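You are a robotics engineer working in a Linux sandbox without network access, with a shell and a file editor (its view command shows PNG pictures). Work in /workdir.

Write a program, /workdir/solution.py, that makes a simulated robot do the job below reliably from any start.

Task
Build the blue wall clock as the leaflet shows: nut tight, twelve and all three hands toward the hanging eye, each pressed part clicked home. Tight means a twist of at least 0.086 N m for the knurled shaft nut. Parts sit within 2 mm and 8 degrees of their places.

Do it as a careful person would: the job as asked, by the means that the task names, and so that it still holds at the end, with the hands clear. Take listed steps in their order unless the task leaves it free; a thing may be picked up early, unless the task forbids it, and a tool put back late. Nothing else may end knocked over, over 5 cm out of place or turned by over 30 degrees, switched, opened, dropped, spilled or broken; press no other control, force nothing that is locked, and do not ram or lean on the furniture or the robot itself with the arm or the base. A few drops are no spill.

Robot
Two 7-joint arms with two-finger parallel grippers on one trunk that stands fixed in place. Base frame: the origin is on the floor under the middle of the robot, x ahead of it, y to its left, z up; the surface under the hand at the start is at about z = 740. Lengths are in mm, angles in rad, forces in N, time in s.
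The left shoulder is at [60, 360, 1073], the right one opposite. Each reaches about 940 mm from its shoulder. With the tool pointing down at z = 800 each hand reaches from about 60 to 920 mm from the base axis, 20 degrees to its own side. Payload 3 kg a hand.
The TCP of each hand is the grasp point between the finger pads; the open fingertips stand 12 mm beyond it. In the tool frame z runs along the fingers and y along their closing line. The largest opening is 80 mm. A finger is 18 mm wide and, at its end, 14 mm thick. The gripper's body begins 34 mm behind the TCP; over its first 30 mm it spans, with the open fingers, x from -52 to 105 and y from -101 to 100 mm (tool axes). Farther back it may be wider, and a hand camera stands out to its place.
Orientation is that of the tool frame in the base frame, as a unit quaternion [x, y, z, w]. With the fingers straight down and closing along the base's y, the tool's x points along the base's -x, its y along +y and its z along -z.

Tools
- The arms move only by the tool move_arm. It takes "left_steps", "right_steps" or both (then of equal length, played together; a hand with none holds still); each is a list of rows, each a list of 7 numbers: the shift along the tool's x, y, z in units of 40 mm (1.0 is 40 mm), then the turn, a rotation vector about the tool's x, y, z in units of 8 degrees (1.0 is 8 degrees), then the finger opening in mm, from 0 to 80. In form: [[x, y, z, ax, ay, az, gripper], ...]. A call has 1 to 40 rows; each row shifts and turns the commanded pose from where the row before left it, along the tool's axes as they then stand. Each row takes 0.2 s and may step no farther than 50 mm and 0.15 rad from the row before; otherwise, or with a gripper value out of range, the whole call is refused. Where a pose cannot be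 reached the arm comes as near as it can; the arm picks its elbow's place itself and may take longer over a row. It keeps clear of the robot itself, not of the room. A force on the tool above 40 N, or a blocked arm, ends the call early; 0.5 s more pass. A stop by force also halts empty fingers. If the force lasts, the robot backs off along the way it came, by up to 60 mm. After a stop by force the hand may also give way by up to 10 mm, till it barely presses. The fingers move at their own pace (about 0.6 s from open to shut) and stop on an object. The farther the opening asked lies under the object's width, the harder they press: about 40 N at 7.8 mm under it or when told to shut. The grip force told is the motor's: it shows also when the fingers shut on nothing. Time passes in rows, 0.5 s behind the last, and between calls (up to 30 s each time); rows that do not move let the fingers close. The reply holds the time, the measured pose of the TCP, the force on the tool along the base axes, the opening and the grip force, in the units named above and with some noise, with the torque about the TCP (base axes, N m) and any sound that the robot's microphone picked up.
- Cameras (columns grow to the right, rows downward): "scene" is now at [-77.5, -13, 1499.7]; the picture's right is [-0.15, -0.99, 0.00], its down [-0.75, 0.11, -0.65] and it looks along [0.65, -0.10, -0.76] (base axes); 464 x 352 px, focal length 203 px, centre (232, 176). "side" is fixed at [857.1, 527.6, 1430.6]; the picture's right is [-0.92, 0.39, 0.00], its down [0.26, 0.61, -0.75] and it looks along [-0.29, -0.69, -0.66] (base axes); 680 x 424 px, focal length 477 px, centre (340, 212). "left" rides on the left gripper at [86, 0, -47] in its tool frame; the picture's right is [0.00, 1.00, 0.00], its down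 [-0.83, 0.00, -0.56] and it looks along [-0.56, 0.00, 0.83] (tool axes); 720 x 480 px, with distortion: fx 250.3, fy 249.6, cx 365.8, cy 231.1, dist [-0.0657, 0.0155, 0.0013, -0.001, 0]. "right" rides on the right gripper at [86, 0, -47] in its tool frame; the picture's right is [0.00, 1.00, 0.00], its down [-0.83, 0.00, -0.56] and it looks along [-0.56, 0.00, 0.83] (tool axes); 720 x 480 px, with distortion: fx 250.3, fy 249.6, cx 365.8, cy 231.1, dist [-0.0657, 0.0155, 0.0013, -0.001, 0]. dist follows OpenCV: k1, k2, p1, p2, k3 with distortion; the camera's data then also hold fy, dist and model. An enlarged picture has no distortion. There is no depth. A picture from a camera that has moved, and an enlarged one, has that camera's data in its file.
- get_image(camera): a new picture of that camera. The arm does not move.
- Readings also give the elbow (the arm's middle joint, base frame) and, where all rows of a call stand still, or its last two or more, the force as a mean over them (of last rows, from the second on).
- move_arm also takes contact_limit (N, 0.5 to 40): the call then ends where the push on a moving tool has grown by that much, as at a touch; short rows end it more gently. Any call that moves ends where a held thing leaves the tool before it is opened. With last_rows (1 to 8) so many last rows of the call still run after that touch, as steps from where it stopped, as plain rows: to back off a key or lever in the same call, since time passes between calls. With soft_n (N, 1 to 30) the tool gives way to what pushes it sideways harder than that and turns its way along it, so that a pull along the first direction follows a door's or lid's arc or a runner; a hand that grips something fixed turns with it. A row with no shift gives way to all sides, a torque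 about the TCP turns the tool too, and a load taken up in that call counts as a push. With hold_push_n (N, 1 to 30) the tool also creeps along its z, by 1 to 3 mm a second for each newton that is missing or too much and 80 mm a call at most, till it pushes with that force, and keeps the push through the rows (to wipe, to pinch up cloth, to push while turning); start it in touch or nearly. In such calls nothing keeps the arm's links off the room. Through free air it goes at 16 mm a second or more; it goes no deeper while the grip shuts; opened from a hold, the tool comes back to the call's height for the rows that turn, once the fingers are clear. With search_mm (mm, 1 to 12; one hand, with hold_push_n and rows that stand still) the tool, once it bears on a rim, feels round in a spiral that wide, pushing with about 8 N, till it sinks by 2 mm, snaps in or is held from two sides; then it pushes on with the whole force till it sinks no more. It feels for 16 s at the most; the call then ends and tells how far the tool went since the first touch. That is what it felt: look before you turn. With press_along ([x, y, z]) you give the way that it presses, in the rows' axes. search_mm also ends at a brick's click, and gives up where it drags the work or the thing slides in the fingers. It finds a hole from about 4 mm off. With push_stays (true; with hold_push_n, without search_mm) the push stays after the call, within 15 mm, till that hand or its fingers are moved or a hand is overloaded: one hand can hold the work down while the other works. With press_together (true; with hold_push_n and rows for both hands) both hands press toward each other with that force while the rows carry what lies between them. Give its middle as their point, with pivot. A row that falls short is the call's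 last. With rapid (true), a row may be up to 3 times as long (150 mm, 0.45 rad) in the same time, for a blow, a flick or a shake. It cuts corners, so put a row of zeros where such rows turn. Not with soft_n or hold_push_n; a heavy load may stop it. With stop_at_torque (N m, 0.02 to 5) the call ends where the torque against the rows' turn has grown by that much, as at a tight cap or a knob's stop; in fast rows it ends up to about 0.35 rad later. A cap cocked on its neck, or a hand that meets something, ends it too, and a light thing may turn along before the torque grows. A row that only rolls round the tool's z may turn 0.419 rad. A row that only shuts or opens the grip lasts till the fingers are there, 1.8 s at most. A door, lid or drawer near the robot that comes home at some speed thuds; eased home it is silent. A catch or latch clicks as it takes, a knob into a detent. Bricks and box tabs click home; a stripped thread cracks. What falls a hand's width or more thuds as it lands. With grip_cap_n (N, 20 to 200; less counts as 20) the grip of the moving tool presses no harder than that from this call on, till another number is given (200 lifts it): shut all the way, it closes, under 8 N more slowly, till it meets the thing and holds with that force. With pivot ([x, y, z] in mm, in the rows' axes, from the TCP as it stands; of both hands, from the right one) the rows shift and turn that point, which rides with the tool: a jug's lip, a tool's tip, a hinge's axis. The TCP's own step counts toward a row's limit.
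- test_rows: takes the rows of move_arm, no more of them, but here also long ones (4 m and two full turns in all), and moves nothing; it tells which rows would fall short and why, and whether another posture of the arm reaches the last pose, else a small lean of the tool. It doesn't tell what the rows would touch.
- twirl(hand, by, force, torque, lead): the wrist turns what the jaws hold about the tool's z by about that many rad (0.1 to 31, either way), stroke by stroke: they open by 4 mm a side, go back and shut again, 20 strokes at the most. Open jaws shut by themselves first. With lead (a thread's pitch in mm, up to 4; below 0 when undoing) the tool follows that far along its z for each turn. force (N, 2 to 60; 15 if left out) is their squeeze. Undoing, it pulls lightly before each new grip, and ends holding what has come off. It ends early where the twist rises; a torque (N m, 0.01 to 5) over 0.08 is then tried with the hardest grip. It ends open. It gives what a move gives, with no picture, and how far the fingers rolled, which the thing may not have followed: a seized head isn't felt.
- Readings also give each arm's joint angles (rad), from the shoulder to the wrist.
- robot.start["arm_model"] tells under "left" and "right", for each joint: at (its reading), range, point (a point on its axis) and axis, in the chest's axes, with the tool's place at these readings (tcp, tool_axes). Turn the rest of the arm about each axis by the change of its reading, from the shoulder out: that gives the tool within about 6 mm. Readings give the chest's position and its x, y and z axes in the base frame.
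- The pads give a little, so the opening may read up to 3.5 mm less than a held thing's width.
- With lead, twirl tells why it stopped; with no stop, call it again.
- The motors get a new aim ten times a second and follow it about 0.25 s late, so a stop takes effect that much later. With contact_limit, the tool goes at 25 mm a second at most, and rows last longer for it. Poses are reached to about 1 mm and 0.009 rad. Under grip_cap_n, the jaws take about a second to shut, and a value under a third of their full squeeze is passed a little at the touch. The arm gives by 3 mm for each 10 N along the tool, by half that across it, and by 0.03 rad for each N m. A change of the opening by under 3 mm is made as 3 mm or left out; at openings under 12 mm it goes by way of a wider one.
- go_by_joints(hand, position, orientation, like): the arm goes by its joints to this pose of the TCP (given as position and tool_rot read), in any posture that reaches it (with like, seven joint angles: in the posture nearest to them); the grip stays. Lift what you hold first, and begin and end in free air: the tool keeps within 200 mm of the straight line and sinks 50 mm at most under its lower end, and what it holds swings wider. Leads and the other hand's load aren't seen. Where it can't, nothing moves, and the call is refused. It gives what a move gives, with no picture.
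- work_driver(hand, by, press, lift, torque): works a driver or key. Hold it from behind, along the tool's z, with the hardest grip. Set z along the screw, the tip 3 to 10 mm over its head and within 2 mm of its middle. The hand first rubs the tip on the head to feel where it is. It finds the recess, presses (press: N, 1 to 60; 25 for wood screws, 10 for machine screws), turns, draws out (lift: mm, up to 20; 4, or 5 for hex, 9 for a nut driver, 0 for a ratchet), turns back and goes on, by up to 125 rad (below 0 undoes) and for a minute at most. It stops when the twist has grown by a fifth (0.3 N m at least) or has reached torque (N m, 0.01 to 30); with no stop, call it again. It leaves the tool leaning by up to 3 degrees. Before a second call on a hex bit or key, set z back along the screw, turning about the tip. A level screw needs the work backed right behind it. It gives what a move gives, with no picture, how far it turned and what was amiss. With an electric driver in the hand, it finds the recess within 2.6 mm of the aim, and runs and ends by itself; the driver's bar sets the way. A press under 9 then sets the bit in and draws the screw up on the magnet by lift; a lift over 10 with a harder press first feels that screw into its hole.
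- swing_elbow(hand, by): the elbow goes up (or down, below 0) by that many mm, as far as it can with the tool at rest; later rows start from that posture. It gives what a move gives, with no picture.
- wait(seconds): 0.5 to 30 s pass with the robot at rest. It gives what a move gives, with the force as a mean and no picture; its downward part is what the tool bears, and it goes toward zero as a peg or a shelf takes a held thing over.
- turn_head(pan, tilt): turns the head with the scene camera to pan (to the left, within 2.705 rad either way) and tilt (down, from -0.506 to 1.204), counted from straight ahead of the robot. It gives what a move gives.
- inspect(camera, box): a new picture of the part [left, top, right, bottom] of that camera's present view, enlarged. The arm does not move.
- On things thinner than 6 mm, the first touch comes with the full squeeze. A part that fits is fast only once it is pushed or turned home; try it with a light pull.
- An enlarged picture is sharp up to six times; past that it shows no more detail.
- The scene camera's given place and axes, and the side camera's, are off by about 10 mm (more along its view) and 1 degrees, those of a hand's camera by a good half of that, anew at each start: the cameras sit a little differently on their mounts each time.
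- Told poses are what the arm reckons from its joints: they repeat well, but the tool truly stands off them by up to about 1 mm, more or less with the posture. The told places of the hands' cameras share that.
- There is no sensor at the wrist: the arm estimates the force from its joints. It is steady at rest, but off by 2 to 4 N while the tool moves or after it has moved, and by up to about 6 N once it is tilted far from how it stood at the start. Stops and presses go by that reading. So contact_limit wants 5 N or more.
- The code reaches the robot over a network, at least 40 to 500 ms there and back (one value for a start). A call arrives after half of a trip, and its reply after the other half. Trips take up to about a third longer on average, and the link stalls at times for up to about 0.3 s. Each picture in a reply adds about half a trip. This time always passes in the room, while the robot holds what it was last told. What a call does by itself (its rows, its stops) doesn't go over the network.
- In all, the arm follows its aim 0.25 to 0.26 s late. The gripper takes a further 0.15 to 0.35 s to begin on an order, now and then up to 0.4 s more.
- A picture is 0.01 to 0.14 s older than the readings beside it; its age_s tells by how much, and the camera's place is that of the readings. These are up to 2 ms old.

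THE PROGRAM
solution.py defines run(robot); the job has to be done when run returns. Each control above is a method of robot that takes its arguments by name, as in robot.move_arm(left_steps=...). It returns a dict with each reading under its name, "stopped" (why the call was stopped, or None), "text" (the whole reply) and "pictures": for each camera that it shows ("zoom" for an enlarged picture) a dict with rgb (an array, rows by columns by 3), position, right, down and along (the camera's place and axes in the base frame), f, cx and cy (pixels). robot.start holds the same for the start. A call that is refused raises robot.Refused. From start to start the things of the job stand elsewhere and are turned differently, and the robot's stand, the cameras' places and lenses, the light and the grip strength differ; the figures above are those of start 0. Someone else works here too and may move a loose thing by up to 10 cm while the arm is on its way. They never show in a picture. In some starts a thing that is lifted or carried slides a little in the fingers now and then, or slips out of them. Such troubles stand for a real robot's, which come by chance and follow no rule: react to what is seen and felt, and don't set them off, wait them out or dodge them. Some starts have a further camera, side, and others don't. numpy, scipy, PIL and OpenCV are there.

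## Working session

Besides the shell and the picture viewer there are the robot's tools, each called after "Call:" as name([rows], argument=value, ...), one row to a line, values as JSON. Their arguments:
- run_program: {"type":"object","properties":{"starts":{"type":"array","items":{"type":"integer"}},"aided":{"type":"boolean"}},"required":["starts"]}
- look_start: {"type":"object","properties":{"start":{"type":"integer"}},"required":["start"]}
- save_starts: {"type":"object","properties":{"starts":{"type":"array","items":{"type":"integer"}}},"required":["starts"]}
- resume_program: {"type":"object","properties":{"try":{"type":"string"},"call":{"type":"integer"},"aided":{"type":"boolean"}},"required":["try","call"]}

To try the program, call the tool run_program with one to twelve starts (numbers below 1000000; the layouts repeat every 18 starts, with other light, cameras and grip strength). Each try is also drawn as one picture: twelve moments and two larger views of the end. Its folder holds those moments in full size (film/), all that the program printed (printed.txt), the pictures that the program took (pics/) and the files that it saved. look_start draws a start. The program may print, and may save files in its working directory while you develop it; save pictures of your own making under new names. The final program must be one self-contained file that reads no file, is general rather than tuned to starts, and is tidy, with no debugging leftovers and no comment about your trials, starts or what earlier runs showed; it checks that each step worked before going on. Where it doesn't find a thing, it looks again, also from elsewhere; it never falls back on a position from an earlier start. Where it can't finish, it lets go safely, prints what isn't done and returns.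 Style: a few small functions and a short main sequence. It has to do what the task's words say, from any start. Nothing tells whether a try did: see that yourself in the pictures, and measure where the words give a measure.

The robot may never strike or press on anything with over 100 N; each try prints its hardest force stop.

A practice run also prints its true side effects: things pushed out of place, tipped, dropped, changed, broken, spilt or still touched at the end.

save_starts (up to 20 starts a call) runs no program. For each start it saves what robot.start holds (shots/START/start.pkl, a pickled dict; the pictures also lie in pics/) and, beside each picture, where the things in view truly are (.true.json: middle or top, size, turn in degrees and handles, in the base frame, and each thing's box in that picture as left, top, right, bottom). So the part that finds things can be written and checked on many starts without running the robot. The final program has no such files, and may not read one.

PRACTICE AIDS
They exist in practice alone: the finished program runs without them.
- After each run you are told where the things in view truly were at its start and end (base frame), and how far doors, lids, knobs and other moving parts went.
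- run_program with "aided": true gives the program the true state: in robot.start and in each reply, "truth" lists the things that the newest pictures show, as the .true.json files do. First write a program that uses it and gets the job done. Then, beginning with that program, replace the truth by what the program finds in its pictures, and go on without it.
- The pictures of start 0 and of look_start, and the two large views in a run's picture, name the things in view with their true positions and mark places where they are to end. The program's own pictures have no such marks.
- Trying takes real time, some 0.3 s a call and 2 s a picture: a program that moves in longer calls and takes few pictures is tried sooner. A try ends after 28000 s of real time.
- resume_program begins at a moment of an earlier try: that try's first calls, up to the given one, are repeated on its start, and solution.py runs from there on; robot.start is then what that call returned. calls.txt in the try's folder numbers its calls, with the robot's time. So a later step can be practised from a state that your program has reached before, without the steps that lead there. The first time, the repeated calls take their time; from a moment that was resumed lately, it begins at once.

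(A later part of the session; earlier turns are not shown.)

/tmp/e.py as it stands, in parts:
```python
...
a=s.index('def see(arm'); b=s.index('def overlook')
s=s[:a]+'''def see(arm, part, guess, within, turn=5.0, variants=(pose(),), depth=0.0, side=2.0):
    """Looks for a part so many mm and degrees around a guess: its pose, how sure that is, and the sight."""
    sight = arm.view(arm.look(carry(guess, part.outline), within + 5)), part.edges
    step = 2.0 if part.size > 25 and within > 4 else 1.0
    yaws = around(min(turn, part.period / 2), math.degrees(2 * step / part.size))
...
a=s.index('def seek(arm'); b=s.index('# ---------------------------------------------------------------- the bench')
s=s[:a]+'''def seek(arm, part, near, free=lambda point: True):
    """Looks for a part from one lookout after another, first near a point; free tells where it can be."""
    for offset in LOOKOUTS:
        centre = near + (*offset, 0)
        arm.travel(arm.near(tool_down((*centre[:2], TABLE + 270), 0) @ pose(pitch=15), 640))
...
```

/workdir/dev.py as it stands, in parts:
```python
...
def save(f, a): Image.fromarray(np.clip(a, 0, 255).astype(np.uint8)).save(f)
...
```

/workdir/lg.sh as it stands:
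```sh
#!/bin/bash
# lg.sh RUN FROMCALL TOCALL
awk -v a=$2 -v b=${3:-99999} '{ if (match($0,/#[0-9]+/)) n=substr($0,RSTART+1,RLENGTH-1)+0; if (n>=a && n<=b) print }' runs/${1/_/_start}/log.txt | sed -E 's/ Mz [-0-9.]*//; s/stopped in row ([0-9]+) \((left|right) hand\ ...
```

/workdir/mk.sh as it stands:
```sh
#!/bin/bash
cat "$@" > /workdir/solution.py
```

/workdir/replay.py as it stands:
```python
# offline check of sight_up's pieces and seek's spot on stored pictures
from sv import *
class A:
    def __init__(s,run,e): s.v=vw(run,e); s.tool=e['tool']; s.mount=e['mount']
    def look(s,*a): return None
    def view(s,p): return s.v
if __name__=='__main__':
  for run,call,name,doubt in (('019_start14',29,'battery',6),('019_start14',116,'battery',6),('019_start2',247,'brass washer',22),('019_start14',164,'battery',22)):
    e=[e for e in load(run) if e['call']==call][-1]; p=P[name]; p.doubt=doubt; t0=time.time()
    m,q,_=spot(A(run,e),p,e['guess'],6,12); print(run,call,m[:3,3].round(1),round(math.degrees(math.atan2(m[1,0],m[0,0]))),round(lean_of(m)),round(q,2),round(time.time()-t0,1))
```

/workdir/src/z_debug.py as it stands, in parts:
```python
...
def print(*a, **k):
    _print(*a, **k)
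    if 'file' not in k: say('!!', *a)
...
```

```bash
cd /workdir && W=190 ./lg.sh 021_5 85 104; echo;  W=190 ./lg.sh 021_5 133 152; ls runs/021_start8/pics | sed -n 1,200p | tr '\n' ' '
```

```text
  #85 r [497.7 -88.1 781.4 | 1.9] w10.4/0 g38 F -0.1 -0.6 -0.6
==== #85 hand_over short hand clock [713.87 133.84 738.35 | -91.2]
  #86 r [429.9 -169.4 920.8 | 90.0] w10.4/0 g38 F -0.5 -0.3 -0.5
  #87 r [429.9 -0.2 921.1 | 89.5 90.0 0.0] w10.4/0 g38 F 2.6 -0.7 -3.4
  #88 l [430.7 169.5 920.1 | -90.2] w20.2/20 g0 F -1.8 0.2 0.9
  #89 l [430.8 66.8 998.8 | -108.4 -89.6 18.4] w20.2/20 g0 F -2.5 0.2 -3.5
see#90 reach_for short hand [429.26 12.68 921.55 | 177.9 -0.2 89.8] q0.65 d[-0.72 0.63 -2.38 | 0.0 -1.8 0.0]
  #91 l [429.9 38.7 943.0 | -18.7 -89.8 -71.8] w20.2/20 g0 F -1.3 3.1 -3.3
see#92 reach_for short hand [429.69 12.17 921.59 | -179.5 -0.2 89.8] q0.4 d[-0.29 0.67 -1.88 | -0.0 0.8 -0.0]
  #93 l [429.3 28.4 943.1 | -34.0 -89.6 -56.6] w20.2/20 g0 F -2.7 2.9 -3.8
  #94 l [430.4 28.0 943.2 | -34.0 -89.6 -56.6] w20.2/20 g0 F -3.2 2.6 -4.1
  #95 l [430.7 26.7 943.3 | -31.2 -89.7 -59.3] w20.2/20 g0 F -3.3 2.8 -3.9
  #96 l [429.7 17.7 943.0 | -34.0 -89.6 -56.6] w20.2/20 g0 F -3.1 2.4 -2.9 contact=6
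see#97 reach_for short hand [428.42 7.73 920.4 | 179.9 -0.2 89.8] q0.24 d[-1.54 -0.51 2.57 | -0.0]
  #98 l [429.5 17.8 943.1 | -45.0 -89.6 -45.0] w6.5/0 g38 F -4.4 1.9 -2.3 grip_ca=200.0
  #99 l [429.5 17.8 943.1 | -45.0 -89.7 -45.0] w6.5/0 g38 F -4.5 2.0 -2.3
TRUTH short hand [430.0, 12.0, 936.0] yaw 0.0 tilt 90 in tool [7.07 0.53 5.83]
   believed [429.97 10.29 920.91 | 179.7 -0.2 89.8] in tool [22.15  0.55  7.6 ]
  #103 r [429.9 0.3 920.9 | 101.4 89.7 11.2] w18.4/18 g0 F 2.5 0.1 -3.2
  #104 r [429.8 -170.2 920.1 | 89.5] w18.4/18 g0 F 0.8 0.2 0.1

  #133 l [518.3 125.5 762.6 | 45.1 3.8 -0.3] w10.4/0 g38 F -0.8 2.6 -1.4
==== #133 hand_over short hand clock [713.87 133.84 738.35 | -91.2]
  #134 l [430.4 169.6 918.5 | -89.5] w10.4/0 g38 F -1.7 -0.6 0.3
  #135 l [429.4 0.8 920.5 | -89.8 90.0 0.0] w10.4/0 g38 F -2.8 0.9 -2.2
  #136 r [430.0 -169.5 919.9 | 90.0] w18.4/20 g0 F 0.4 -1.0 0.7
  #137 r [429.7 -68.1 996.5 | 147.4 89.3 57.7] w18.4/20 g0 F 2.8 -1.8 -4.2
see#138 reach_for short hand [429.9 -13.25 919.94 | 179.6 -0.6 89.6] q0.73 d[0.4 1.01 3.49 | 0.0]
  #139 r [428.6 -38.0 941.4 | 134.9 89.3 45.1] w18.4/20 g0 F 3.5 -1.2 -2.5
see#140 reach_for short hand [429.74 -11.61 920.54 | 179.7 -0.6 89.6] q0.61 d[0.23 1.59 1.84 | -0.0]
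  #141 r [429.9 -28.9 941.6 | 141.2 89.3 51.5] w18.4/20 g0 F 3.6 -2.0 -2.7
  #142 r [429.9 -26.7 941.4 | 141.2 89.3 51.5] w18.4/20 g0 F 3.2 -1.4 -2.8
  #143 r [430.5 -17.6 941.6 | 141.2 89.3 51.5] w18.4/20 g0 F 2.7 -0.7 -3.0 contact=6
see#144 reach_for short hand [429.92 -11.46 920.84 | 179.7 -0.6 89.6] q0.65 d[0.4 1.9 1.69 | 0.0]
  #145 r [430.5 -17.7 941.7 | 141.2 89.3 51.5] w6.5/0 g38 F 2.2 -0.8 -2.8 grip_ca=200.0
  #146 r [430.5 -17.7 941.7 | 141.2 89.3 51.5] w6.5/0 g38 F 2.1 -0.7 -2.7
TRUTH short hand [430.0, -11.0, 935.0] yaw 0.0 tilt 90 in tool [6.76 0.47 6.64]
   believed [429.51 -9.75 918.96 | 179.7 -0.6 89.6] in tool [22.81  0.81  7.76]
  #150 l [429.3 0.6 920.5 | -90.0 90.0 0.0] w18.4/18 g0 F -2.3 1.0 -2.4
  #151 l [430.0 170.4 920.5 | -89.8] w18.4/18 g0 F 0.6 -0.1 -0.9
  #152 l [418.9 520.3 1078.8 | 0.1] w18.4/18 g0 F -1.5 1.1 1.4
000_left.json 000_left.png 000_right.json 000_right.png 000_scene.json 000_scene.png 000_side.json 000_side.png 003_zoom.json 003_zoom.png 007_zoom.json 007_zoom.png 010_zoom.json 010_zoom.png 014_zoom.json 014_zoom.png 017_zoom.json 017_zoom.png 021_zoom.json 021_zoom.png 025_zoom.json 025_zoom.png 026_zoom.json 026_zoom.png 028_zoom.json 028_zoom.png 029_zoom.json 029_zoom.png 030_zoom.json 030_zoom.png 033_zoom.json 033_zoom.png 034_zoom.json 034_zoom.png 036_zoom.json 036_zoom.png 037_zoom.json 037_zoom.png 038_zoom.json 038_zoom.png 041_zoom.json 041_zoom.png 042_zoom.json 042_zoom.png 045_zoom.json 045_zoom.png 046_zoom.json 046_zoom.png 048_zoom.json 048_zoom.png 049_zoom.json 049_zoom.png 051_zoom.json 051_zoom.png 052_zoom.json 052_zoom.png 055_zoom.json 055_zoom.png 056_zoom.json 056_zoom.png 057_zoom.json 057_zoom.png 058_zoom.json 058_zoom.png 059_zoom.json 059_zoom.png 060_zoom.json 060_zoom.png 063_zoom.json 063_zoom.png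 064_zoom.json 064_zoom.png 067_zoom.json 067_zoom.png 068_zoom.json 068_zoom.png 070_zoom.json 070_zoom.png 071_zoom.json 071_zoom.png 074_zoom.json 074_zoom.png 075_zoom.json 075_zoom.png 077_zoom.json 077_zoom.png 078_zoom.json 078_zoom.png 081_zoom.json 081_zoom.png 082_zoom.json 082_zoom.png 084_zoom.json 084_zoom.png 085_zoom.json 085_zoom.png 086_zoom.json 086_zoom.png 090_zoom.json 090_zoom.png 093_zoom.json 093_zoom.png 100_zoom.json 100_zoom.png 108_zoom.json 108_zoom.png 110_zoom.json 110_zoom.png 116_zoom.json 116_zoom.png 120_scene.json 120_scene.png 121_left.json 121_left.png 133_zoom.json 133_zoom.png 134_zoom.json 134_zoom.png 135_zoom.json 135_zoom.png 136_zoom.json 136_zoom.png 137_zoom.json 137_zoom.png 138_zoom.json 138_zoom.png 139_zoom.json 139_zoom.png 140_zoom.json 140_zoom.png 143_zoom.json 143_zoom.png 144_zoom.json 144_zoom.png 145_zoom.json 145_zoom.png 146_zoom.json 146_zoom.png 147_zoom.json 147_zoom.png 148_zoom.json 148_zoom.png 149_zoom.json 149_zoom.png 150_zoom.json 150_zoom.png 153_zoom.json 153_zoom.png 154_zoom.json 154_zoom.png 155_zoom.json 155_zoom.png 156_zoom.json 156_zoom.png 157_zoom.json 157_zoom.png 158_zoom.json 158_zoom.png 159_zoom.json 159_zoom.png 160_zoom.json 160_zoom.png 163_zoom.json 163_zoom.png 164_zoom.json 164_zoom.png 165_zoom.json 165_zoom.png 166_zoom.json 166_zoom.png 167_zoom.json 167_zoom.png 168_zoom.json 168_zoom.png 169_zoom.json 169_zoom.png 170_zoom.json 170_zoom.png 173_zoom.json 173_zoom.png 174_zoom.json 174_zoom.png 175_zoom.json 175_zoom.png 176_zoom.json 176_zoom.png 177_zoom.json 177_zoom.png 178_zoom.json 178_zoom.png 179_zoom.json 179_zoom.png 180_zoom.json 180_zoom.png 
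```

```bash
cd /workdir && ls runs/021_start{3,9,7,5}/pics/*_left.png runs/021_start{3,9,7,5}/pics/*_right.png | tr '\n' ' '; python3 - <<'E'
from PIL import Image
import glob
fs=['runs/021_start8/pics/121_left.png']
for s in (5,3,9,7):
    fs+= [f for f in sorted(glob.glob(f'runs/021_start{s}/pics/*_left.png')) if '000' not in f][-1 if s in (3,9,7) else 0:][:1]
print(fs)
out=Image.new('RGB',(1500,800))
for k,f in enumerate(fs):
    im=Image.open(f).crop((290,230,440,380)).resize((500,400),Image.BICUBIC); out.paste(im,(k%3*500,k//3*400))
out.save('/tmp/a.png')
E
```

```text
runs/021_start3/pics/000_left.png runs/021_start3/pics/000_right.png runs/021_start3/pics/118_right.png runs/021_start3/pics/191_left.png runs/021_start5/pics/000_left.png runs/021_start5/pics/000_right.png runs/021_start5/pics/121_left.png runs/021_start5/pics/176_right.png runs/021_start5/pics/210_right.png runs/021_start5/pics/267_left.png runs/021_start5/pics/319_left.png runs/021_start7/pics/000_left.png runs/021_start7/pics/000_right.png runs/021_start7/pics/139_left.png runs/021_start7/pics/193_left.png runs/021_start7/pics/225_left.png runs/021_start7/pics/253_left.png runs/021_start7/pics/281_left.png runs/021_start9/pics/000_left.png runs/021_start9/pics/000_right.png runs/021_start9/pics/159_right.png runs/021_start9/pics/217_right.png runs/021_start9/pics/236_right.png runs/021_start9/pics/265_left.png ['runs/021_start8/pics/121_left.png', 'runs/021_start5/pics/121_left.png', 'runs/021_start3/pics/191_left.png', 'runs/021_start9/pics/265_left.png', 'runs/021_start7/pics/281_left.png']
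```

View /tmp/a.png

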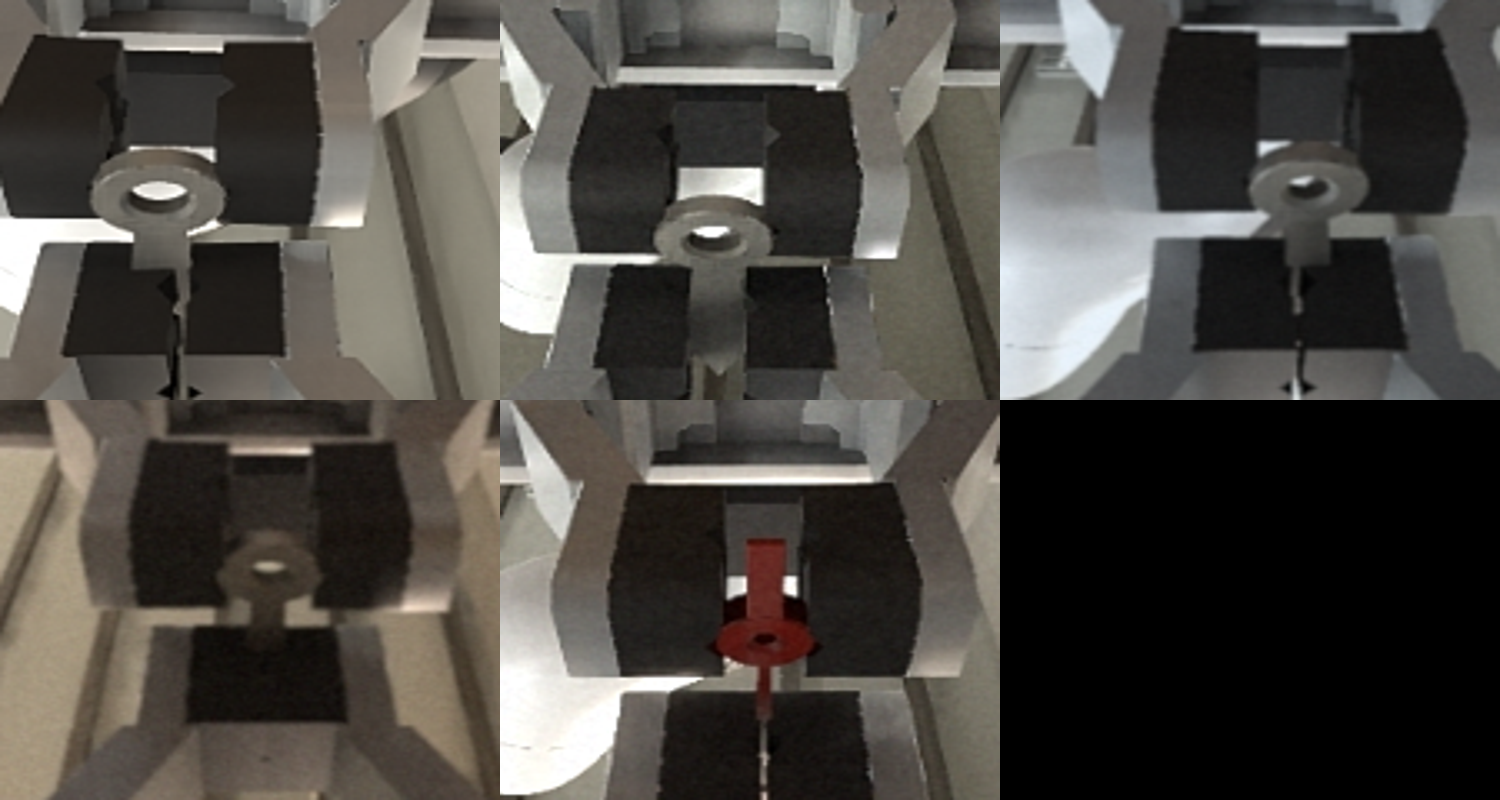

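```bash
cd /workdir && grep -n "TRIAL\|FOUND\|TRUTH\|!!\|UPSET\|====" runs/021_start3/log.txt | cut -c1-150 | head -40; grep -n -B6 "did not get through" runs/021_start3/log.txt | cut -c1-260 | head -30
```

```text
76:TRIAL stud at 12 flip
77:==== #78 grab stud at 12 clock [558.46 8.05 738.81 | -94.0 0.0 0.0]
89:==== #88 hand_over stud at 12 clock [558.46 8.05 738.81 | -94.0 0.0 0.0]
103:TRUTH stud at 12 [431.0, -12.0, 914.0] yaw -177.0 tilt 89 in tool [ 0.38 -0.13 12.9 ]
114:==== #113 recover stud at 12 clock [558.46 8.05 738.81 | -94.0 0.0 0.0]
125:!! trouble the right arm did not get through
126:==== #123 recover stud at 12 clock [558.46 8.05 738.81 | -94.0 0.0 0.0]
132:FOUND [397.82 -39.95 752.21 | 80.8 88.8 1.2] lean 89
133:TRUTH stud at 12 [348.0, -10.0, 745.0] yaw -58.0 tilt 180 in tool [ 75.95  -2.88 131.2 ]
134:==== #128 grab stud at 12 clock [558.46 8.05 738.81 | -94.0 0.0 0.0]
136:!! trouble the right arm did not get through
137:==== #129 recover stud at 12 clock [558.46 8.05 738.81 | -94.0 0.0 0.0]
143:FOUND [397.82 -39.95 752.21 | 80.8 88.8 1.2] lean 89
144:TRUTH stud at 12 [348.0, -10.0, 745.0] yaw -58.0 tilt 180 in tool [ 80.96 -16.89 157.3 ]
145:==== #134 grab stud at 12 clock [558.46 8.05 738.81 | -94.0 0.0 0.0]
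150:!! trouble it lies otherwise than thought
151:TRIAL long hand flip
152:==== #138 grab long hand clock [558.46 8.05 738.81 | -94.0 0.0 0.0]
165:==== #149 hand_over long hand clock [558.46 8.05 738.81 | -94.0 0.0 0.0]
179:TRUTH long hand [430.0, 13.0, 943.0] yaw -3.0 tilt 90 in tool [-1.21  1.01  6.8 ]
184:UPSET FAILED the fingers did not close on it
185:==== #168 recover long hand clock [558.46 8.05 738.81 | -94.0 0.0 0.0]
242:    recover(bench, part, troubles); say('FOUND', ps(part.pose), 'lean %.0f' % lean_of(part.pose)); truth(bench.arm, part, part.pose[:3, 3])
119-  #118 t124.3 r [347.80 -10.70 1010.40 | 0.5 15.3 0.1] w14.2/14 g0 F 0.4 0.1 0.1 Mz 0.07  | 
120-likely#119 stud at 12 r130 [(0.5, 393, -43), (0.43, 400, -31), (0.42, 399, 84), (0.41, 390, -141), (0.38, 342, -10), (0.36, 405, -10)]
121-see#120 seek stud at 12 [397.82 -39.95 752.21 | 80.8 88.8 1.2] q0.68 moved [4.75 3.06 -7.79 | 80.8 88.8 1.2] 4.0s
122-  #121 t130.8 r [409.90 17.40 811.70 | 79.4 -0.0 -0.5] w14.2/14 g0 F 0.4 0.3 1.0 Mz -0.1  | 
123-see#122 sight_up stud at 12 [403.31 -38.75 777.51 | -78.9 49.3 -1.2] q0.36 moved [-25.26 -5.17 2.69 | 162.2 -38.4 29.1] 4.8s
124-  #123 t139.0 r [392.10 -71.60 842.00 | -57.0 -0.0 -0.3] w14.2/14 g0 F 0.4 -0.4 0.6 Mz -0.03  | right hand out of reach, approached as far as the arm can: row 20 (row 20: joint 1, 7 at its end (1 is at the shoulder); short by 3.0 mm and 0.105 rad)
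125:!! trouble the right arm did not get through
--
130-  #127 t143.3 r [392.40 -71.70 876.20 | -56.9 -0.0 -0.3] w20.2/20 g0 F 0.3 0.5 -0.1 Mz 0.1  | 
131-   truth [('hour stud', [393.0, -142.0, 761.0], -78.0, 0), ('hour stud', [348.0, -10.0, 745.0], -58.0, 180), ('hour stud', [402.0, -185.0, 761.0], -78.0, 0), ('hour stud', [359.0, -194.0, 761.0], -78.0, 0)]
132-FOUND [397.82 -39.95 752.21 | 80.8 88.8 1.2] lean 89
133-TRUTH stud at 12 [348.0, -10.0, 745.0] yaw -58.0 tilt 180 in tool [ 75.95  -2.88 131.2 ]
134-==== #128 grab stud at 12 clock [558.46 8.05 738.81 | -94.0 0.0 0.0]
135-  #129 t145.6 r [390.00 -81.90 866.40 | -71.2 0.5 -0.1] w20.2/20 g0 F 0.7 0.0 1.3 Mz 0.05  | right hand out of reach, approached as far as the arm can: row 3 (row 3: joint 1, 7 at its end (1 is at the shoulder); short by 9.0 mm and 0.122 rad)
136:!! trouble the right arm did not get through
```

```bash
cd /workdir && awk '/TRIAL/{f=1} f' runs/021_start4/log.txt | grep -v "^  #" | cut -c1-170 | head -70
```

```text
TRIAL stud at 12 3
==== #74 grab stud at 12 clock [633.61 -3.54 739.33 | -87.7 -0.0 0.0]
see#76 sight_up stud at 12 [429.81 -109.16 765.07 | 45.0 0.0 0.0] q0.88 moved [-1.49 0.88 0.29 | -0.0 0.0 0.0] 1.7s
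see#78 sight_up stud at 12 [429.53 -109.11 765.14 | 45.0 0.0 -0.0] q0.86 moved [-0.17 0.23 0.07 | -0.0 -0.0 -0.0] 1.5s
   grabbed [429.81 -109.26 764.85 | 45.0 0.0 0.0] cost 50 left
hand#84 stud at 12 [-4.58 0.11 -9.54 | 89.8 -0.3 0.2] q0.74 was [-4.57 0.93 -10.03 | 89.8 -0.2 0.2] free [4.78 0.1  9.41]
==== #89 recover stud at 12 clock [633.61 -3.54 739.33 | -87.7 -0.0 0.0]
likely#95 stud at 12 r130 [(0.69, 456, -161), (0.63, 573, -156), (0.58, 459, -216), (0.44, 473, -109), (0.43, 657, -287), (0.42, 472, -64)]
see#96 seek stud at 12 [580.34 -158.88 747.90 | -0.0 -0.1 -0.1] q0.94 moved [6.38 -2.47 -12.10 | -0.0 -0.1 -0.1] 2.2s
see#98 sight_up stud at 12 [579.74 -158.15 750.26 | 0.7 -0.2 0.1] q0.99 moved [-0.59 0.73 2.37 | 0.7 -0.1 0.2] 2.6s
see#100 sight_up stud at 12 [579.43 -158.48 749.33 | 0.5 -0.3 -0.1] q0.94 moved [-0.32 -0.33 -0.93 | -0.1 -0.1 -0.2] 2.3s
   truth [('hour stud', [472.0, -64.0, 761.0], -88.0, 0), ('hour stud', [428.0, -65.0, 761.0], -88.0, 0), ('hour stud', [473.0, -108.0, 761.0], -88.0, 0), ('hour stud', [
FOUND [580.34 -158.44 748.52 | 1.6 0.0 0.0] lean 0
TRUTH stud at 12 [579.0, -158.0, 745.0] yaw 136.0 tilt 0 in tool [-29.46  -0.07  68.  ]
==== #101 grab stud at 12 clock [633.61 -3.54 739.33 | -87.7 -0.0 0.0]
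see#103 sight_up stud at 12 [579.22 -158.09 749.15 | 61.6 0.0 -0.0] q0.96 moved [-0.23 1.15 0.63 | -0.0 0.0 -0.0] 1.4s
see#105 sight_up stud at 12 [579.46 -158.12 749.32 | 61.6 0.0 -0.0] q0.92 moved [0.09 -0.22 0.17 | -0.0 0.0 -0.0] 1.6s
   grabbed [578.99 -157.92 749.76 | 61.6 0.0 0.0] cost 67 left
hand#110 stud at 12 [-4.84 -0.02 -8.77 | 89.9 -0.2 -0.3] q0.94 was [-4.87 -0.59 -8.36 | 89.9 -0.2 -0.2] free [ 4.63 -0.02  8.9 ]
hand#112 stud at 12 [-4.80 -0.01 -8.79 | 89.9 -0.2 -0.3] q0.93 was [-4.84 -0.02 -8.77 | 89.9 -0.2 -0.3] free [ 4.55 -0.01  8.95]
TRUTH stud at 12 [579.0, -157.0, 754.0] yaw 136.0 tilt 0 in tool [ 4.91  0.41 13.43]
HOME [-2.08 3.12 -0.16 | 0.9 -0.3 -0.6]
TRUTH stud at 12 [426.0, -108.0, 761.0] yaw 137.0 tilt 0 in tool [ 4.09  1.   48.32]
TRIAL stud at 3 40
==== #127 grab stud at 3 clock [633.61 -3.54 739.33 | -87.7 -0.0 0.0]
see#129 sight_up stud at 3 [424.98 -64.54 765.36 | -135.0 0.0 0.0] q0.89 moved [2.59 -3.20 0.79 | -0.0 0.0 0.0] 1.4s
see#131 sight_up stud at 3 [424.59 -64.83 765.07 | -135.0 0.0 0.0] q0.86 moved [0.48 -0.07 -0.29 | -0.0 0.0 0.0] 1.2s
   grabbed [424.81 -65.02 764.84 | -135.0 0.0 0.0] cost 50 left
hand#138 stud at 3 [4.12 0.01 -8.99 | -90.0 0.1 0.3] q0.66 was [4.15 -0.27 -9.25 | -90.0 0.1 0.2] free [-3.82 -0.    8.82]
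==== #143 recover stud at 3 clock [633.61 -3.54 739.33 | -87.7 -0.0 0.0]
likely#149 stud at 3 r130 [(0.56, 460, -216), (0.52, 469, -108), (0.51, 455, -161), (0.44, 657, -287), (0.42, 668, -273), (0.39, 638, -176)]
see#150 seek stud at 3 [467.59 -214.76 747.12 | -0.0 -2.2 2.3] q0.40 moved [6.64 1.65 -12.88 | -0.0 -2.2 2.3] 4.4s
see#151 seek stud at 3 [451.85 -163.53 746.15 | -161.6 89.3 -1.6] q0.40 moved [-4.10 -2.12 -13.85 | -161.6 89.3 -1.6] 8.5s
see#152 seek stud at 3 [649.83 -274.12 778.54 | 140.0 -46.2 1.4] q0.65 moved [-8.13 13.28 18.54 | 140.0 -46.2 1.4] 8.7s
   truth [('hour stud', [469.0, -64.0, 761.0], -89.0, 0), ('hour stud', [589.0, -158.0, 745.0], -99.0, 90), ('hour stud', [469.0, -108.0, 761.0], -89.0, 0), ('hour stud',
FOUND [649.83 -274.12 778.54 | 140.0 -46.2 1.4] lean 134
TRUTH stud at 3 [589.0, -158.0, 745.0] yaw -99.0 tilt 90 in tool [-141.6   -66.42  237.11]
==== #154 grab stud at 3 clock [633.61 -3.54 739.33 | -87.7 -0.0 0.0]
see#156 sight_up stud at 3 [652.10 -277.26 800.63 | 153.9 -86.7 -12.1] q0.32 moved [-13.34 1.38 -17.98 | -2.3 -40.5 0.7] 5.7s
!! trouble it is not where it was
==== #156 recover stud at 3 clock [633.61 -3.54 739.33 | -87.7 -0.0 0.0]
likely#162 stud at 3 r130 [(0.68, 640, -195), (0.6, 656, -300), (0.6, 664, -287), (0.59, 692, -383), (0.59, 670, -369), (0.59, 713, -387)]
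see#163 seek stud at 3 [634.51 -201.94 792.77 | -79.9 50.2 2.9] q0.42 moved [-6.32 -6.81 32.77 | -79.9 50.2 2.9] 4.6s
see#164 seek stud at 3 [656.98 -293.92 770.72 | -79.8 47.7 1.1] q0.36 moved [0.15 6.20 10.72 | -79.8 47.7 1.1] 7.7s
see#165 seek stud at 3 [662.92 -293.30 749.42 | 40.4 -46.5 -0.0] q0.37 moved [-1.91 -6.17 -10.58 | 40.4 -46.5 -0.0] 7.9s
likely#166 stud at 3 r330 [(0.72, 453, -161), (0.7, 469, -106), (0.68, 468, -61), (0.63, 763, -497), (0.58, 463, -217), (0.58, 799, -146)]
see#167 seek stud at 3 [455.28 -162.47 757.28 | -39.2 -88.6 -2.8] q0.33 moved [1.95 -0.85 -2.72 | -39.2 -88.6 -2.8] 4.8s
see#168 seek stud at 3 [655.52 -318.36 745.50 | 40.1 49.6 0.1] q0.35 moved [4.19 3.77 -14.50 | 40.1 49.6 0.1] 8.9s
see#169 seek stud at 3 [655.48 -359.08 736.57 | -62.4 81.3 2.9] q0.48 moved [-0.35 -9.96 -23.43 | -62.4 81.3 2.9] 7.7s
likely#171 stud at 3 r130 [(0.77, 428, -217), (0.74, 451, -162), (0.65, 633, -195), (0.59, 427, -162), (0.56, 649, -314), (0.53, 649, -336)]
see#172 seek stud at 3 [619.30 -201.96 784.90 | -81.5 -84.2 0.0] q0.61 moved [-14.53 -6.84 24.90 | -81.5 -84.2 0.0] 3.2s
see#174 sight_up stud at 3 [621.69 -190.44 762.71 | -82.1 -75.4 -1.2] q0.29 moved [23.20 4.08 -8.72 | 0.2 8.8 2.0] 4.3s
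see#176 sight_up stud at 3 [625.76 -192.41 805.81 | -84.2 83.3 -0.4] q0.26 moved [-19.95 7.81 -10.56 | -0.3 -12.5 2.3] 3.6s
   truth [('hour stud', [469.0, -64.0, 761.0], -89.0, 0), ('hour stud', [589.0, -158.0, 745.0], -99.0, 90), ('hour stud', [469.0, -108.0, 761.0], -89.0, 0), ('hour stud',
FOUND [619.30 -201.96 784.90 | -81.5 -84.2 0.0] lean 96
TRUTH stud at 3 [589.0, -158.0, 745.0] yaw -99.0 tilt 90 in tool [108.34 -23.3  100.84]
==== #177 grab stud at 3 clock [633.61 -3.54 739.33 | -87.7 -0.0 0.0]
see#179 sight_up stud at 3 [621.45 -189.75 759.33 | -82.5 -77.0 -1.0] q0.28 moved [26.62 3.95 -9.10 | 0.2 7.2 2.0] 4.7s
!! trouble it is not where it was
==== #179 recover stud at 3 clock [633.61 -3.54 739.33 | -87.7 -0.0 0.0]
likely#185 stud at 3 r130 [(0.66, 650, -321), (0.62, 656, -295), (0.6, 749, -271), (0.57, 671, -276), (0.55, 715, -261), (0.39, 641, -177)]
see#186 seek stud at 3 [647.02 -319.85 768.04 | -79.9 -43.6 5.3] q0.39 moved [-3.28 2.12 8.04 | -79.9 -43.6 5.3] 3.6s
see#187 seek stud at 3 [664.37 -298.06 733.19 | -40.7 56.2 -6.8] q0.48 moved [8.07 -2.10 -26.81 | -40.7 56.2 -6.8] 6.3s
see#188 seek stud at 3 [652.84 -272.97 792.18 | 20.5 -45.4 -0.0] q0.41 moved [-18.46 3.99 32.18 | 20.5 -45.4 -0.0] 6.6s
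likely#189 stud at 3 r330 [(0.75, 425, -107), (0.74, 428, -216), (0.68, 452, -161), (0.64, 469, -62), (0.61, 761, -494), (0.61, 851, 128)]
see#190 seek stud at 3 [448.95 -158.25 735.46 | -117.7 -88.6 6.7] q0.35 moved [-3.85 3.21 -24.54 | -117.7 -88.6 6.7] 3.6s
see#191 seek stud at 3 [662.16 -301.46 733.82 | -19.7 56.9 3.5] q0.46 moved [6.86 -2.00 -26.18 | -19.7 56.9 3.5] 7.6s
see#192 seek stud at 3 [466.11 -217.11 758.48 | -97.2 86.9 -2.5] q0.46 moved [1.32 -0.15 -1.52 | -97.2 86.9 -2.5] 7.4s
likely#194 stud at 3 r130 [(0.76, 429, -216), (0.73, 451, -161), (0.59, 428, -161), (0.52, 463, -216), (0.48, 619, -155), (0.46, 471, -106)]
see#195 seek stud at 3 [442.89 -164.91 783.62 | 83.0 82.8 -3.4] q0.39 moved [-8.41 -2.95 23.62 | 83.0 82.8 -3.4] 3.9s
```

```bash
cd /workdir && python3 sh.py 750 2 021_4r:149 021_4:152 021_3r:119 021_3:120; cat sv.py | head -40
```

```text
from mock2 import *
import collections
P={p.name:p for p in kit()}
def load(run): return pickle.load(open(f'/workdir/runs/{run}/seen.pkl','rb'))
_F={}
def vw(run,e):
    d=f'/workdir/runs/{run}'
    if run not in _F: _F[run]=[(f,json.load(open(f[:-3]+'json'))) for f in sorted(glob.glob(d+'/pics/*zoom.png'),key=lambda f:int(f.split('/')[-1].split('_')[0]))]
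    calls=[int(l.split()[0]) for l in open(d+'/calls.txt') if 'inspect' in l]; k=len(_F[run])-len(calls)+calls.index(e['call'])
    f=min((abs(i-k),f) for i,(f,j) in enumerate(_F[run]) if abs(j['f']-e['f'])+abs(j['cx']-e['cx'])+abs(j['cy']-e['cy'])<.2)[1]
    rgb=np.array(Image.open(f).convert('RGB'))
    return View(dict(rgb=rgb,f=e['f'],cx=e['cx'],cy=e['cy']),e['tool'],e['mount'],e['opening'])
def err(T,e,m=None):
    m=e['m'] if m is None else m; p=P[e['name']]; t=min(true_poses(T,p),key=lambda t:norm((t-m)[:2,3]))
    return norm((t-m)[:2,3]), abs(wrap(math.degrees(math.atan2(m[1,0],m[0,0]))-yaw_of(t),p.period or 1e-3))
if __name__=='__main__':
    R=collections.defaultdict(lambda:([],[]))
    for d in sorted(glob.glob(f'runs/{sys.argv[1]}_start*')):
        run=d.split('/')[1]; s=int(run.split('start')[1]); T=things(s%18)
        for e in load(run):
            if e['kind']=='seek':
                dd,a=err(T,e); R[e['name'].split()[0]][int(dd>8 or a>8)].append(f"{s}#{e['call']}:{e['agree']:.2f}({dd:.0f},{a:.0f})")
    for n,(g,b) in R.items(): print(n,'GOOD',*g); print('     BAD',*b)
```

View /tmp/a.png

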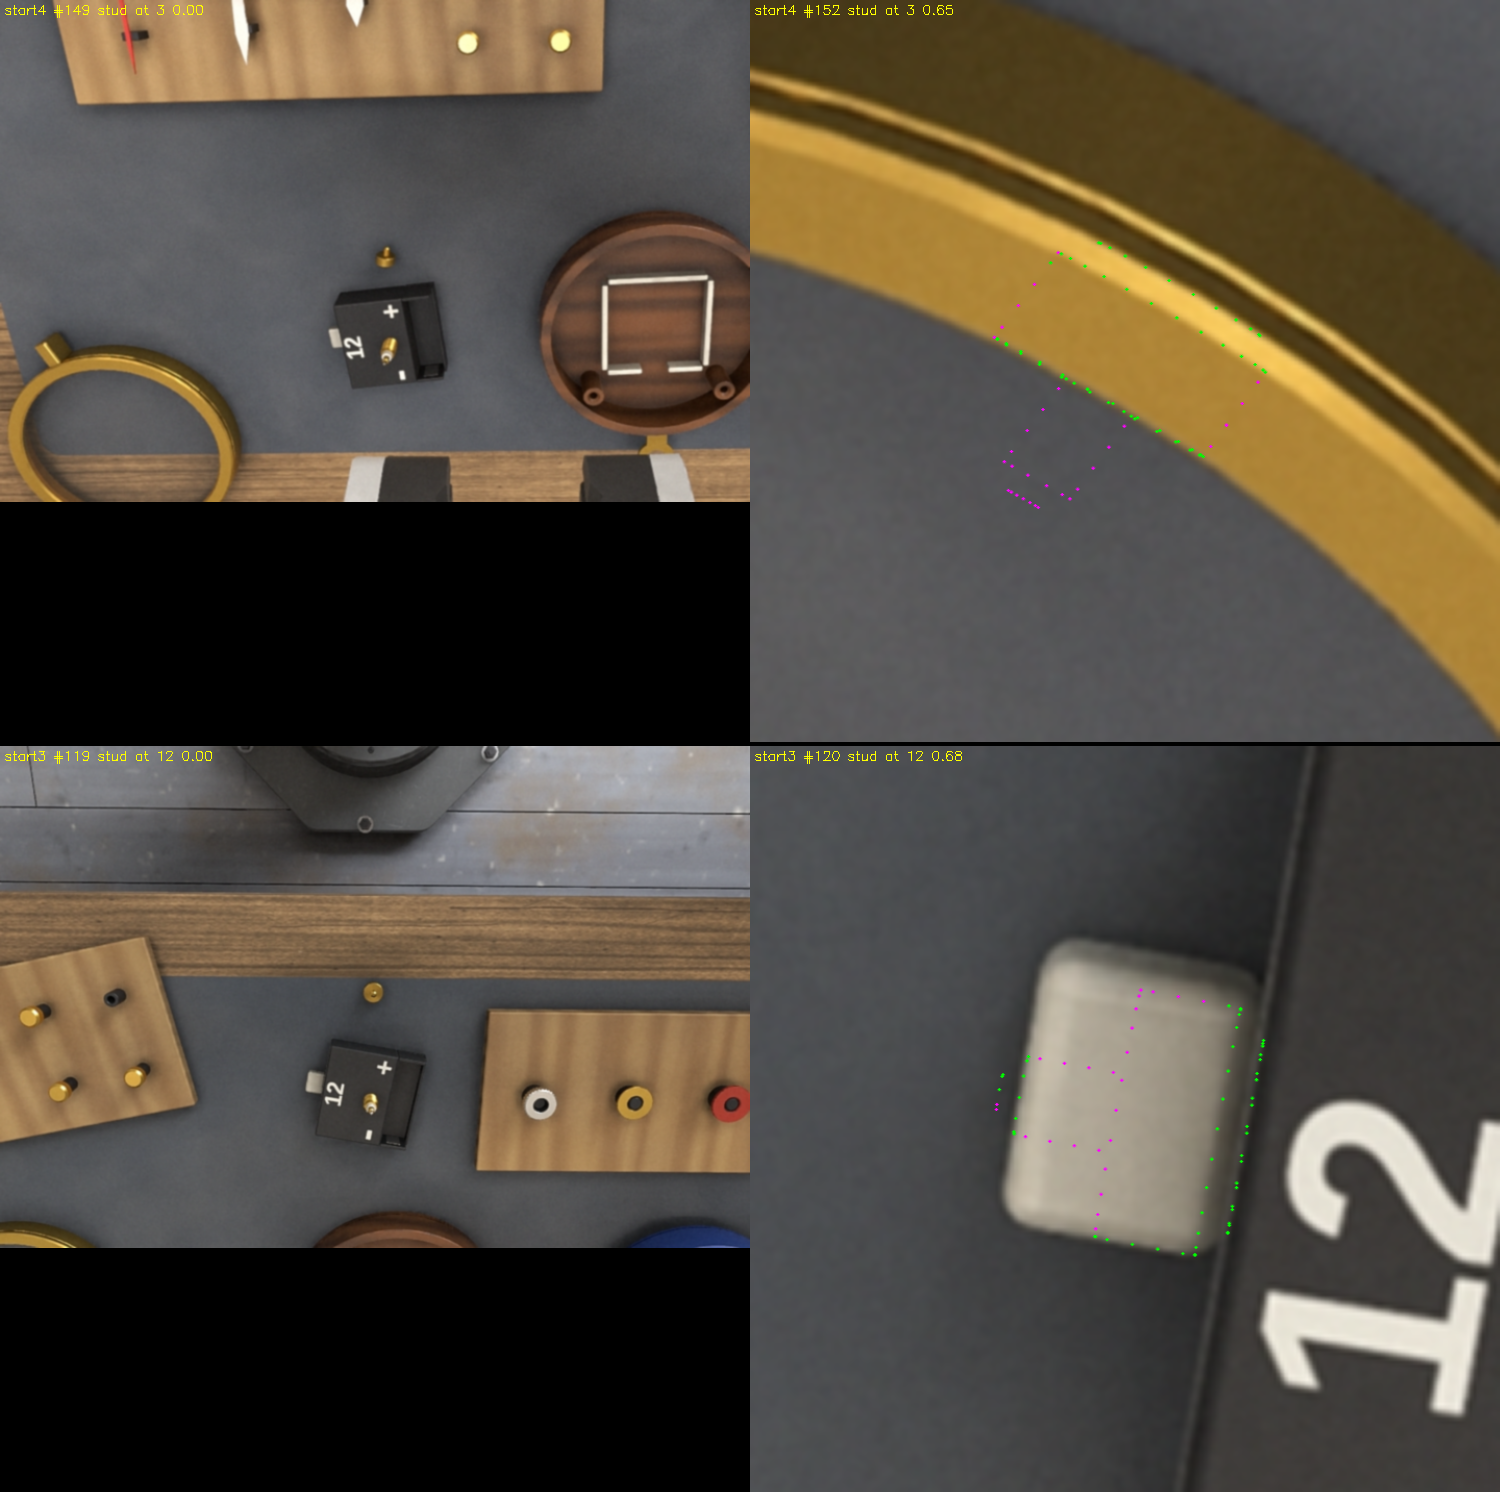

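```bash
cd /workdir && cat t28c.py; cat mock2.py | head -60; ./mk.sh src/[a-f]_*.py
```

```text
from replay import *
import pickle,lib
G=lib.__dict__
p=P['stud at 12']; p.doubt=22; rng=np.random.default_rng(0); D=[]
for k in (1,3,7,8,9):
    run=f'019_start{k}'; S=load(run)
    for r in pickle.load(open(f'runs/{run}/drops.pkl','rb')):
        t=r['truth']
        if 'stud' in r['name']:
            As=[A(run,[e for e in S if e['call']==c][-1]) for c in r['calls'][2:5]]
            g=pose(*np.array(t['centre'])+[1,1,0]); lies=[pose(yaw=w,pitch=t['tilt'])@pose(z=2.65) for w in range(0,360,10)]
            m,q=locate([(a.v,p.edges) for a in As],g,(3,3,3),(2,2,2,3,3,3),lies,.6); D.append((k,r,As,m))
def mkloc(nfit,reach,stepmul=1):
  def locate(sights, guess, within, slack, turns=(np.eye(4),), step=1.0):
    step*=stepmul
    shifts = np.array(list(itertools.product(*(around(limit, step) for limit in within))))
    poses = np.repeat([guess @ turn for turn in turns], len(shifts), 0)
    poses[:, :3, 3] += np.tile(shifts, (len(turns), 1))
    tried = []
    for m in poses[np.argsort(-sum(view.scan(model, poses, step) for view, model in sights))[:50*nfit]]:
        if all(norm(m[:3, 3] - t[:3, 3]) > 2.1 * step or norm(m[:3, :3] - t[:3, :3]) > 0.3 for t in tried):
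            tried.append(m)
        if len(tried)==nfit: break
    return max((fit(sights, m, slack, reach * step) for m in tried), key=lambda found: found[1])
  return locate
def spot2(a,part,guess,div):
    eye=(a.tool@a.mount)[:3,3]; pitch=(eye[2]-guess[2,3])/part.size/div
    return see(a,part,guess,6,180,part.variants(guess,eye,part.doubt,pitch))
for nfit,reach,sm,div in eval(sys.argv[1]):
    ok=[]; t0=time.time(); rng=np.random.default_rng(0); qs=[];qb=[];ims=[]
    for k,r,As,M in D:
        for a in As:
            g=M[:3,3]+rng.uniform(-2,2,3); eye=a.v.eye; g=g+(eye-g)*(760-g[2])/(eye[2]-g[2])
            m,q,_=spot2(a,p,pose(*g),div); good=m[:3,2]@M[:3,2]>.96; ok.append(good); good or (ims.extend(cv2.resize(lib.draw(a.v,x,p.edges,20,190),(190,190)) for x in (m,fit([(a.v,p.edges)],M,p.slack(),1)[0])), print(k,r['calls'][2],As.index(a),round(q,2),'true fit %.2f'%fit([(a.v,p.edges)],M,p.slack(),1)[1])); (qs if good else qb).append(round(float(q),2))
    print(nfit,reach,sm,div,sum(ok),len(ok),'good',np.percentile(qs,[0,10,50]),'bad',qb,'%.1fs'%((time.time()-t0)/len(ok)))

while len(ims)%6: ims.append(ims[0]*0)
Image.fromarray(np.vstack([np.hstack(ims[i:i+6]) for i in range(0,len(ims),6)])).save('/tmp/a.png')
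"""kinematic dry run with perfect sight"""
import sys, pickle, json, glob, time
from lib import *
NAMES={'case':('wooden clock case',-13.5),'movement':('quartz clock movement',-5),'battery':('clock battery',0),'rubber':('rubber shaft washer',0),'dial':('blue dial pan',0),'brass':('brass shaft washer',0),'nut':('knurled shaft nut',0),'stud':('hour stud',0),'short':('short clock hand',-15),'long':('long clock hand',-23.5),'sweep':('sweep hand',-19),'bezel':('glazed clock bezel',0)}
def things(s):
    T={}
    for f in glob.glob(f'/workdir/shots/{s}/pics/*.true.json'):
        for t in json.load(open(f))['things']: T[t['name'],tuple(t['centre'])]=t
    return list(T.values())
def true_poses(T,part):
    n,dy=NAMES[part.name.split()[0]]
    return [pose(*t['centre'][:2],t['centre'][2] if part.rolls else TABLE+part.rest,t['yaw'])@pose(y=dy) for t in T if t['name']==n]
if __name__=='__main__':
  import lib
  G=lib.__dict__
  class Robot:
    class Refused(Exception): pass
    def __init__(s,k):
        s.start=pickle.load(open(f'/workdir/shots/{k}/start.pkl','rb')); s.r={a:b for a,b in s.start.items() if a!='pictures'}; s.r.update(text='',stopped=None); s.t=0; s.n=0; s.span=0; s.w=0; s.tw=[0,0]
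    def move_arm(s,**kw):
        s.t+=.7; s.n+=1
        for h in('left','right'):
            rows=kw.get(h+'_steps',[]); assert len(rows)<=40
            for row in rows:
                json.dumps(row); assert norm(row[:3])<=1.25 and (norm(row[3:6])*8<=8.59 or not any(row[:5]) and row[5]<3) and 0<=row[6]<=80,row
                q=Rot.from_quat(s.r[h+'_tool_rot']); s.r[h+'_position']=np.array(s.r[h+'_position'])+q.apply(np.array(row[:3])*40)
                s.r[h+'_tool_rot']=(q*Rot.from_rotvec(np.radians(np.array(row[3:6])*8))).as_quat(); s.r[h+'_gripper_width']=row[6] or s.w; s.t+=.2
                s.span=max(s.span,norm(s.r[h+'_position'][:2]-[60,360 if h=='left' else -360]))
        return dict(s.r,text='heard: snap' if 'search_mm' in kw or 'contact_limit' in kw else '')
  for k in [int(a) for a in sys.argv[1:]] or range(18):
    BB=[None]; bi=G.setdefault('_bi',Bench.__init__); Bench.__init__=lambda s,r:(BB.__setitem__(0,s),bi(s,r))[1]
    T=things(k); R=Robot(k); out=[]; spin=[0]
    def seek(arm,part,near,free=lambda p:1):
        part.view=None
        arm.travel(arm.near(tool_down((*near[:2], TABLE + 270), 0) @ pose(pitch=15), 640))
        return [m for m in true_poses(T,part) if free(m[:2,3])][0]
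    def see(arm,part,guess,within,turn=5,variants=0,depth=0,side=2):
        assert not(part.name in('case','movement') and BB[0].dial.inside),part.name
        if turn==40: spin[0]+=1; guess=guess@pose(yaw=35 if spin[0]<31 else -10)
        return raised(guess,2-depth if depth else 0),1,(type('V',(),dict(eye=(arm.tool@arm.mount)[:3,3])),None)
    g0=G.setdefault('_grab',G['grab']); d0=G.setdefault('_dn',G['draw_nearer'])
    def grab(b,p,plan,*a): R.w=plan.grip.width; out.append(f'{p.name[:3]}{plan.arm.side[0].upper()}{plan.cost:.0f}'); g0(b,p,plan,*a)
    def dn(b,s): out.append(f'DRAG{s[:2,3].astype(int).tolist()}'); d0(b,s)
    G.update(clutter=lambda *a:0,seek=seek,see=see,see_in_hand=lambda *a:None,fit=lambda s,m,*a:(m,1),grab=grab,draw_nearer=dn); Arm.calibrate=lambda s:True
    st=G.setdefault('_stay',Arm.stay)
    def stay(self,sec,**kw):
        if 'search_mm' in kw: self.lift(-13 if R.w==16.3 else -3)
        st(self,sec,**kw)
    Arm.stay=stay
    t0=time.time(); G['run'](R); print(k,f'{R.t:.0f}s {R.n} calls span {R.span:.0f} cpu {time.time()-t0:.0f}',' '.join(out))
```

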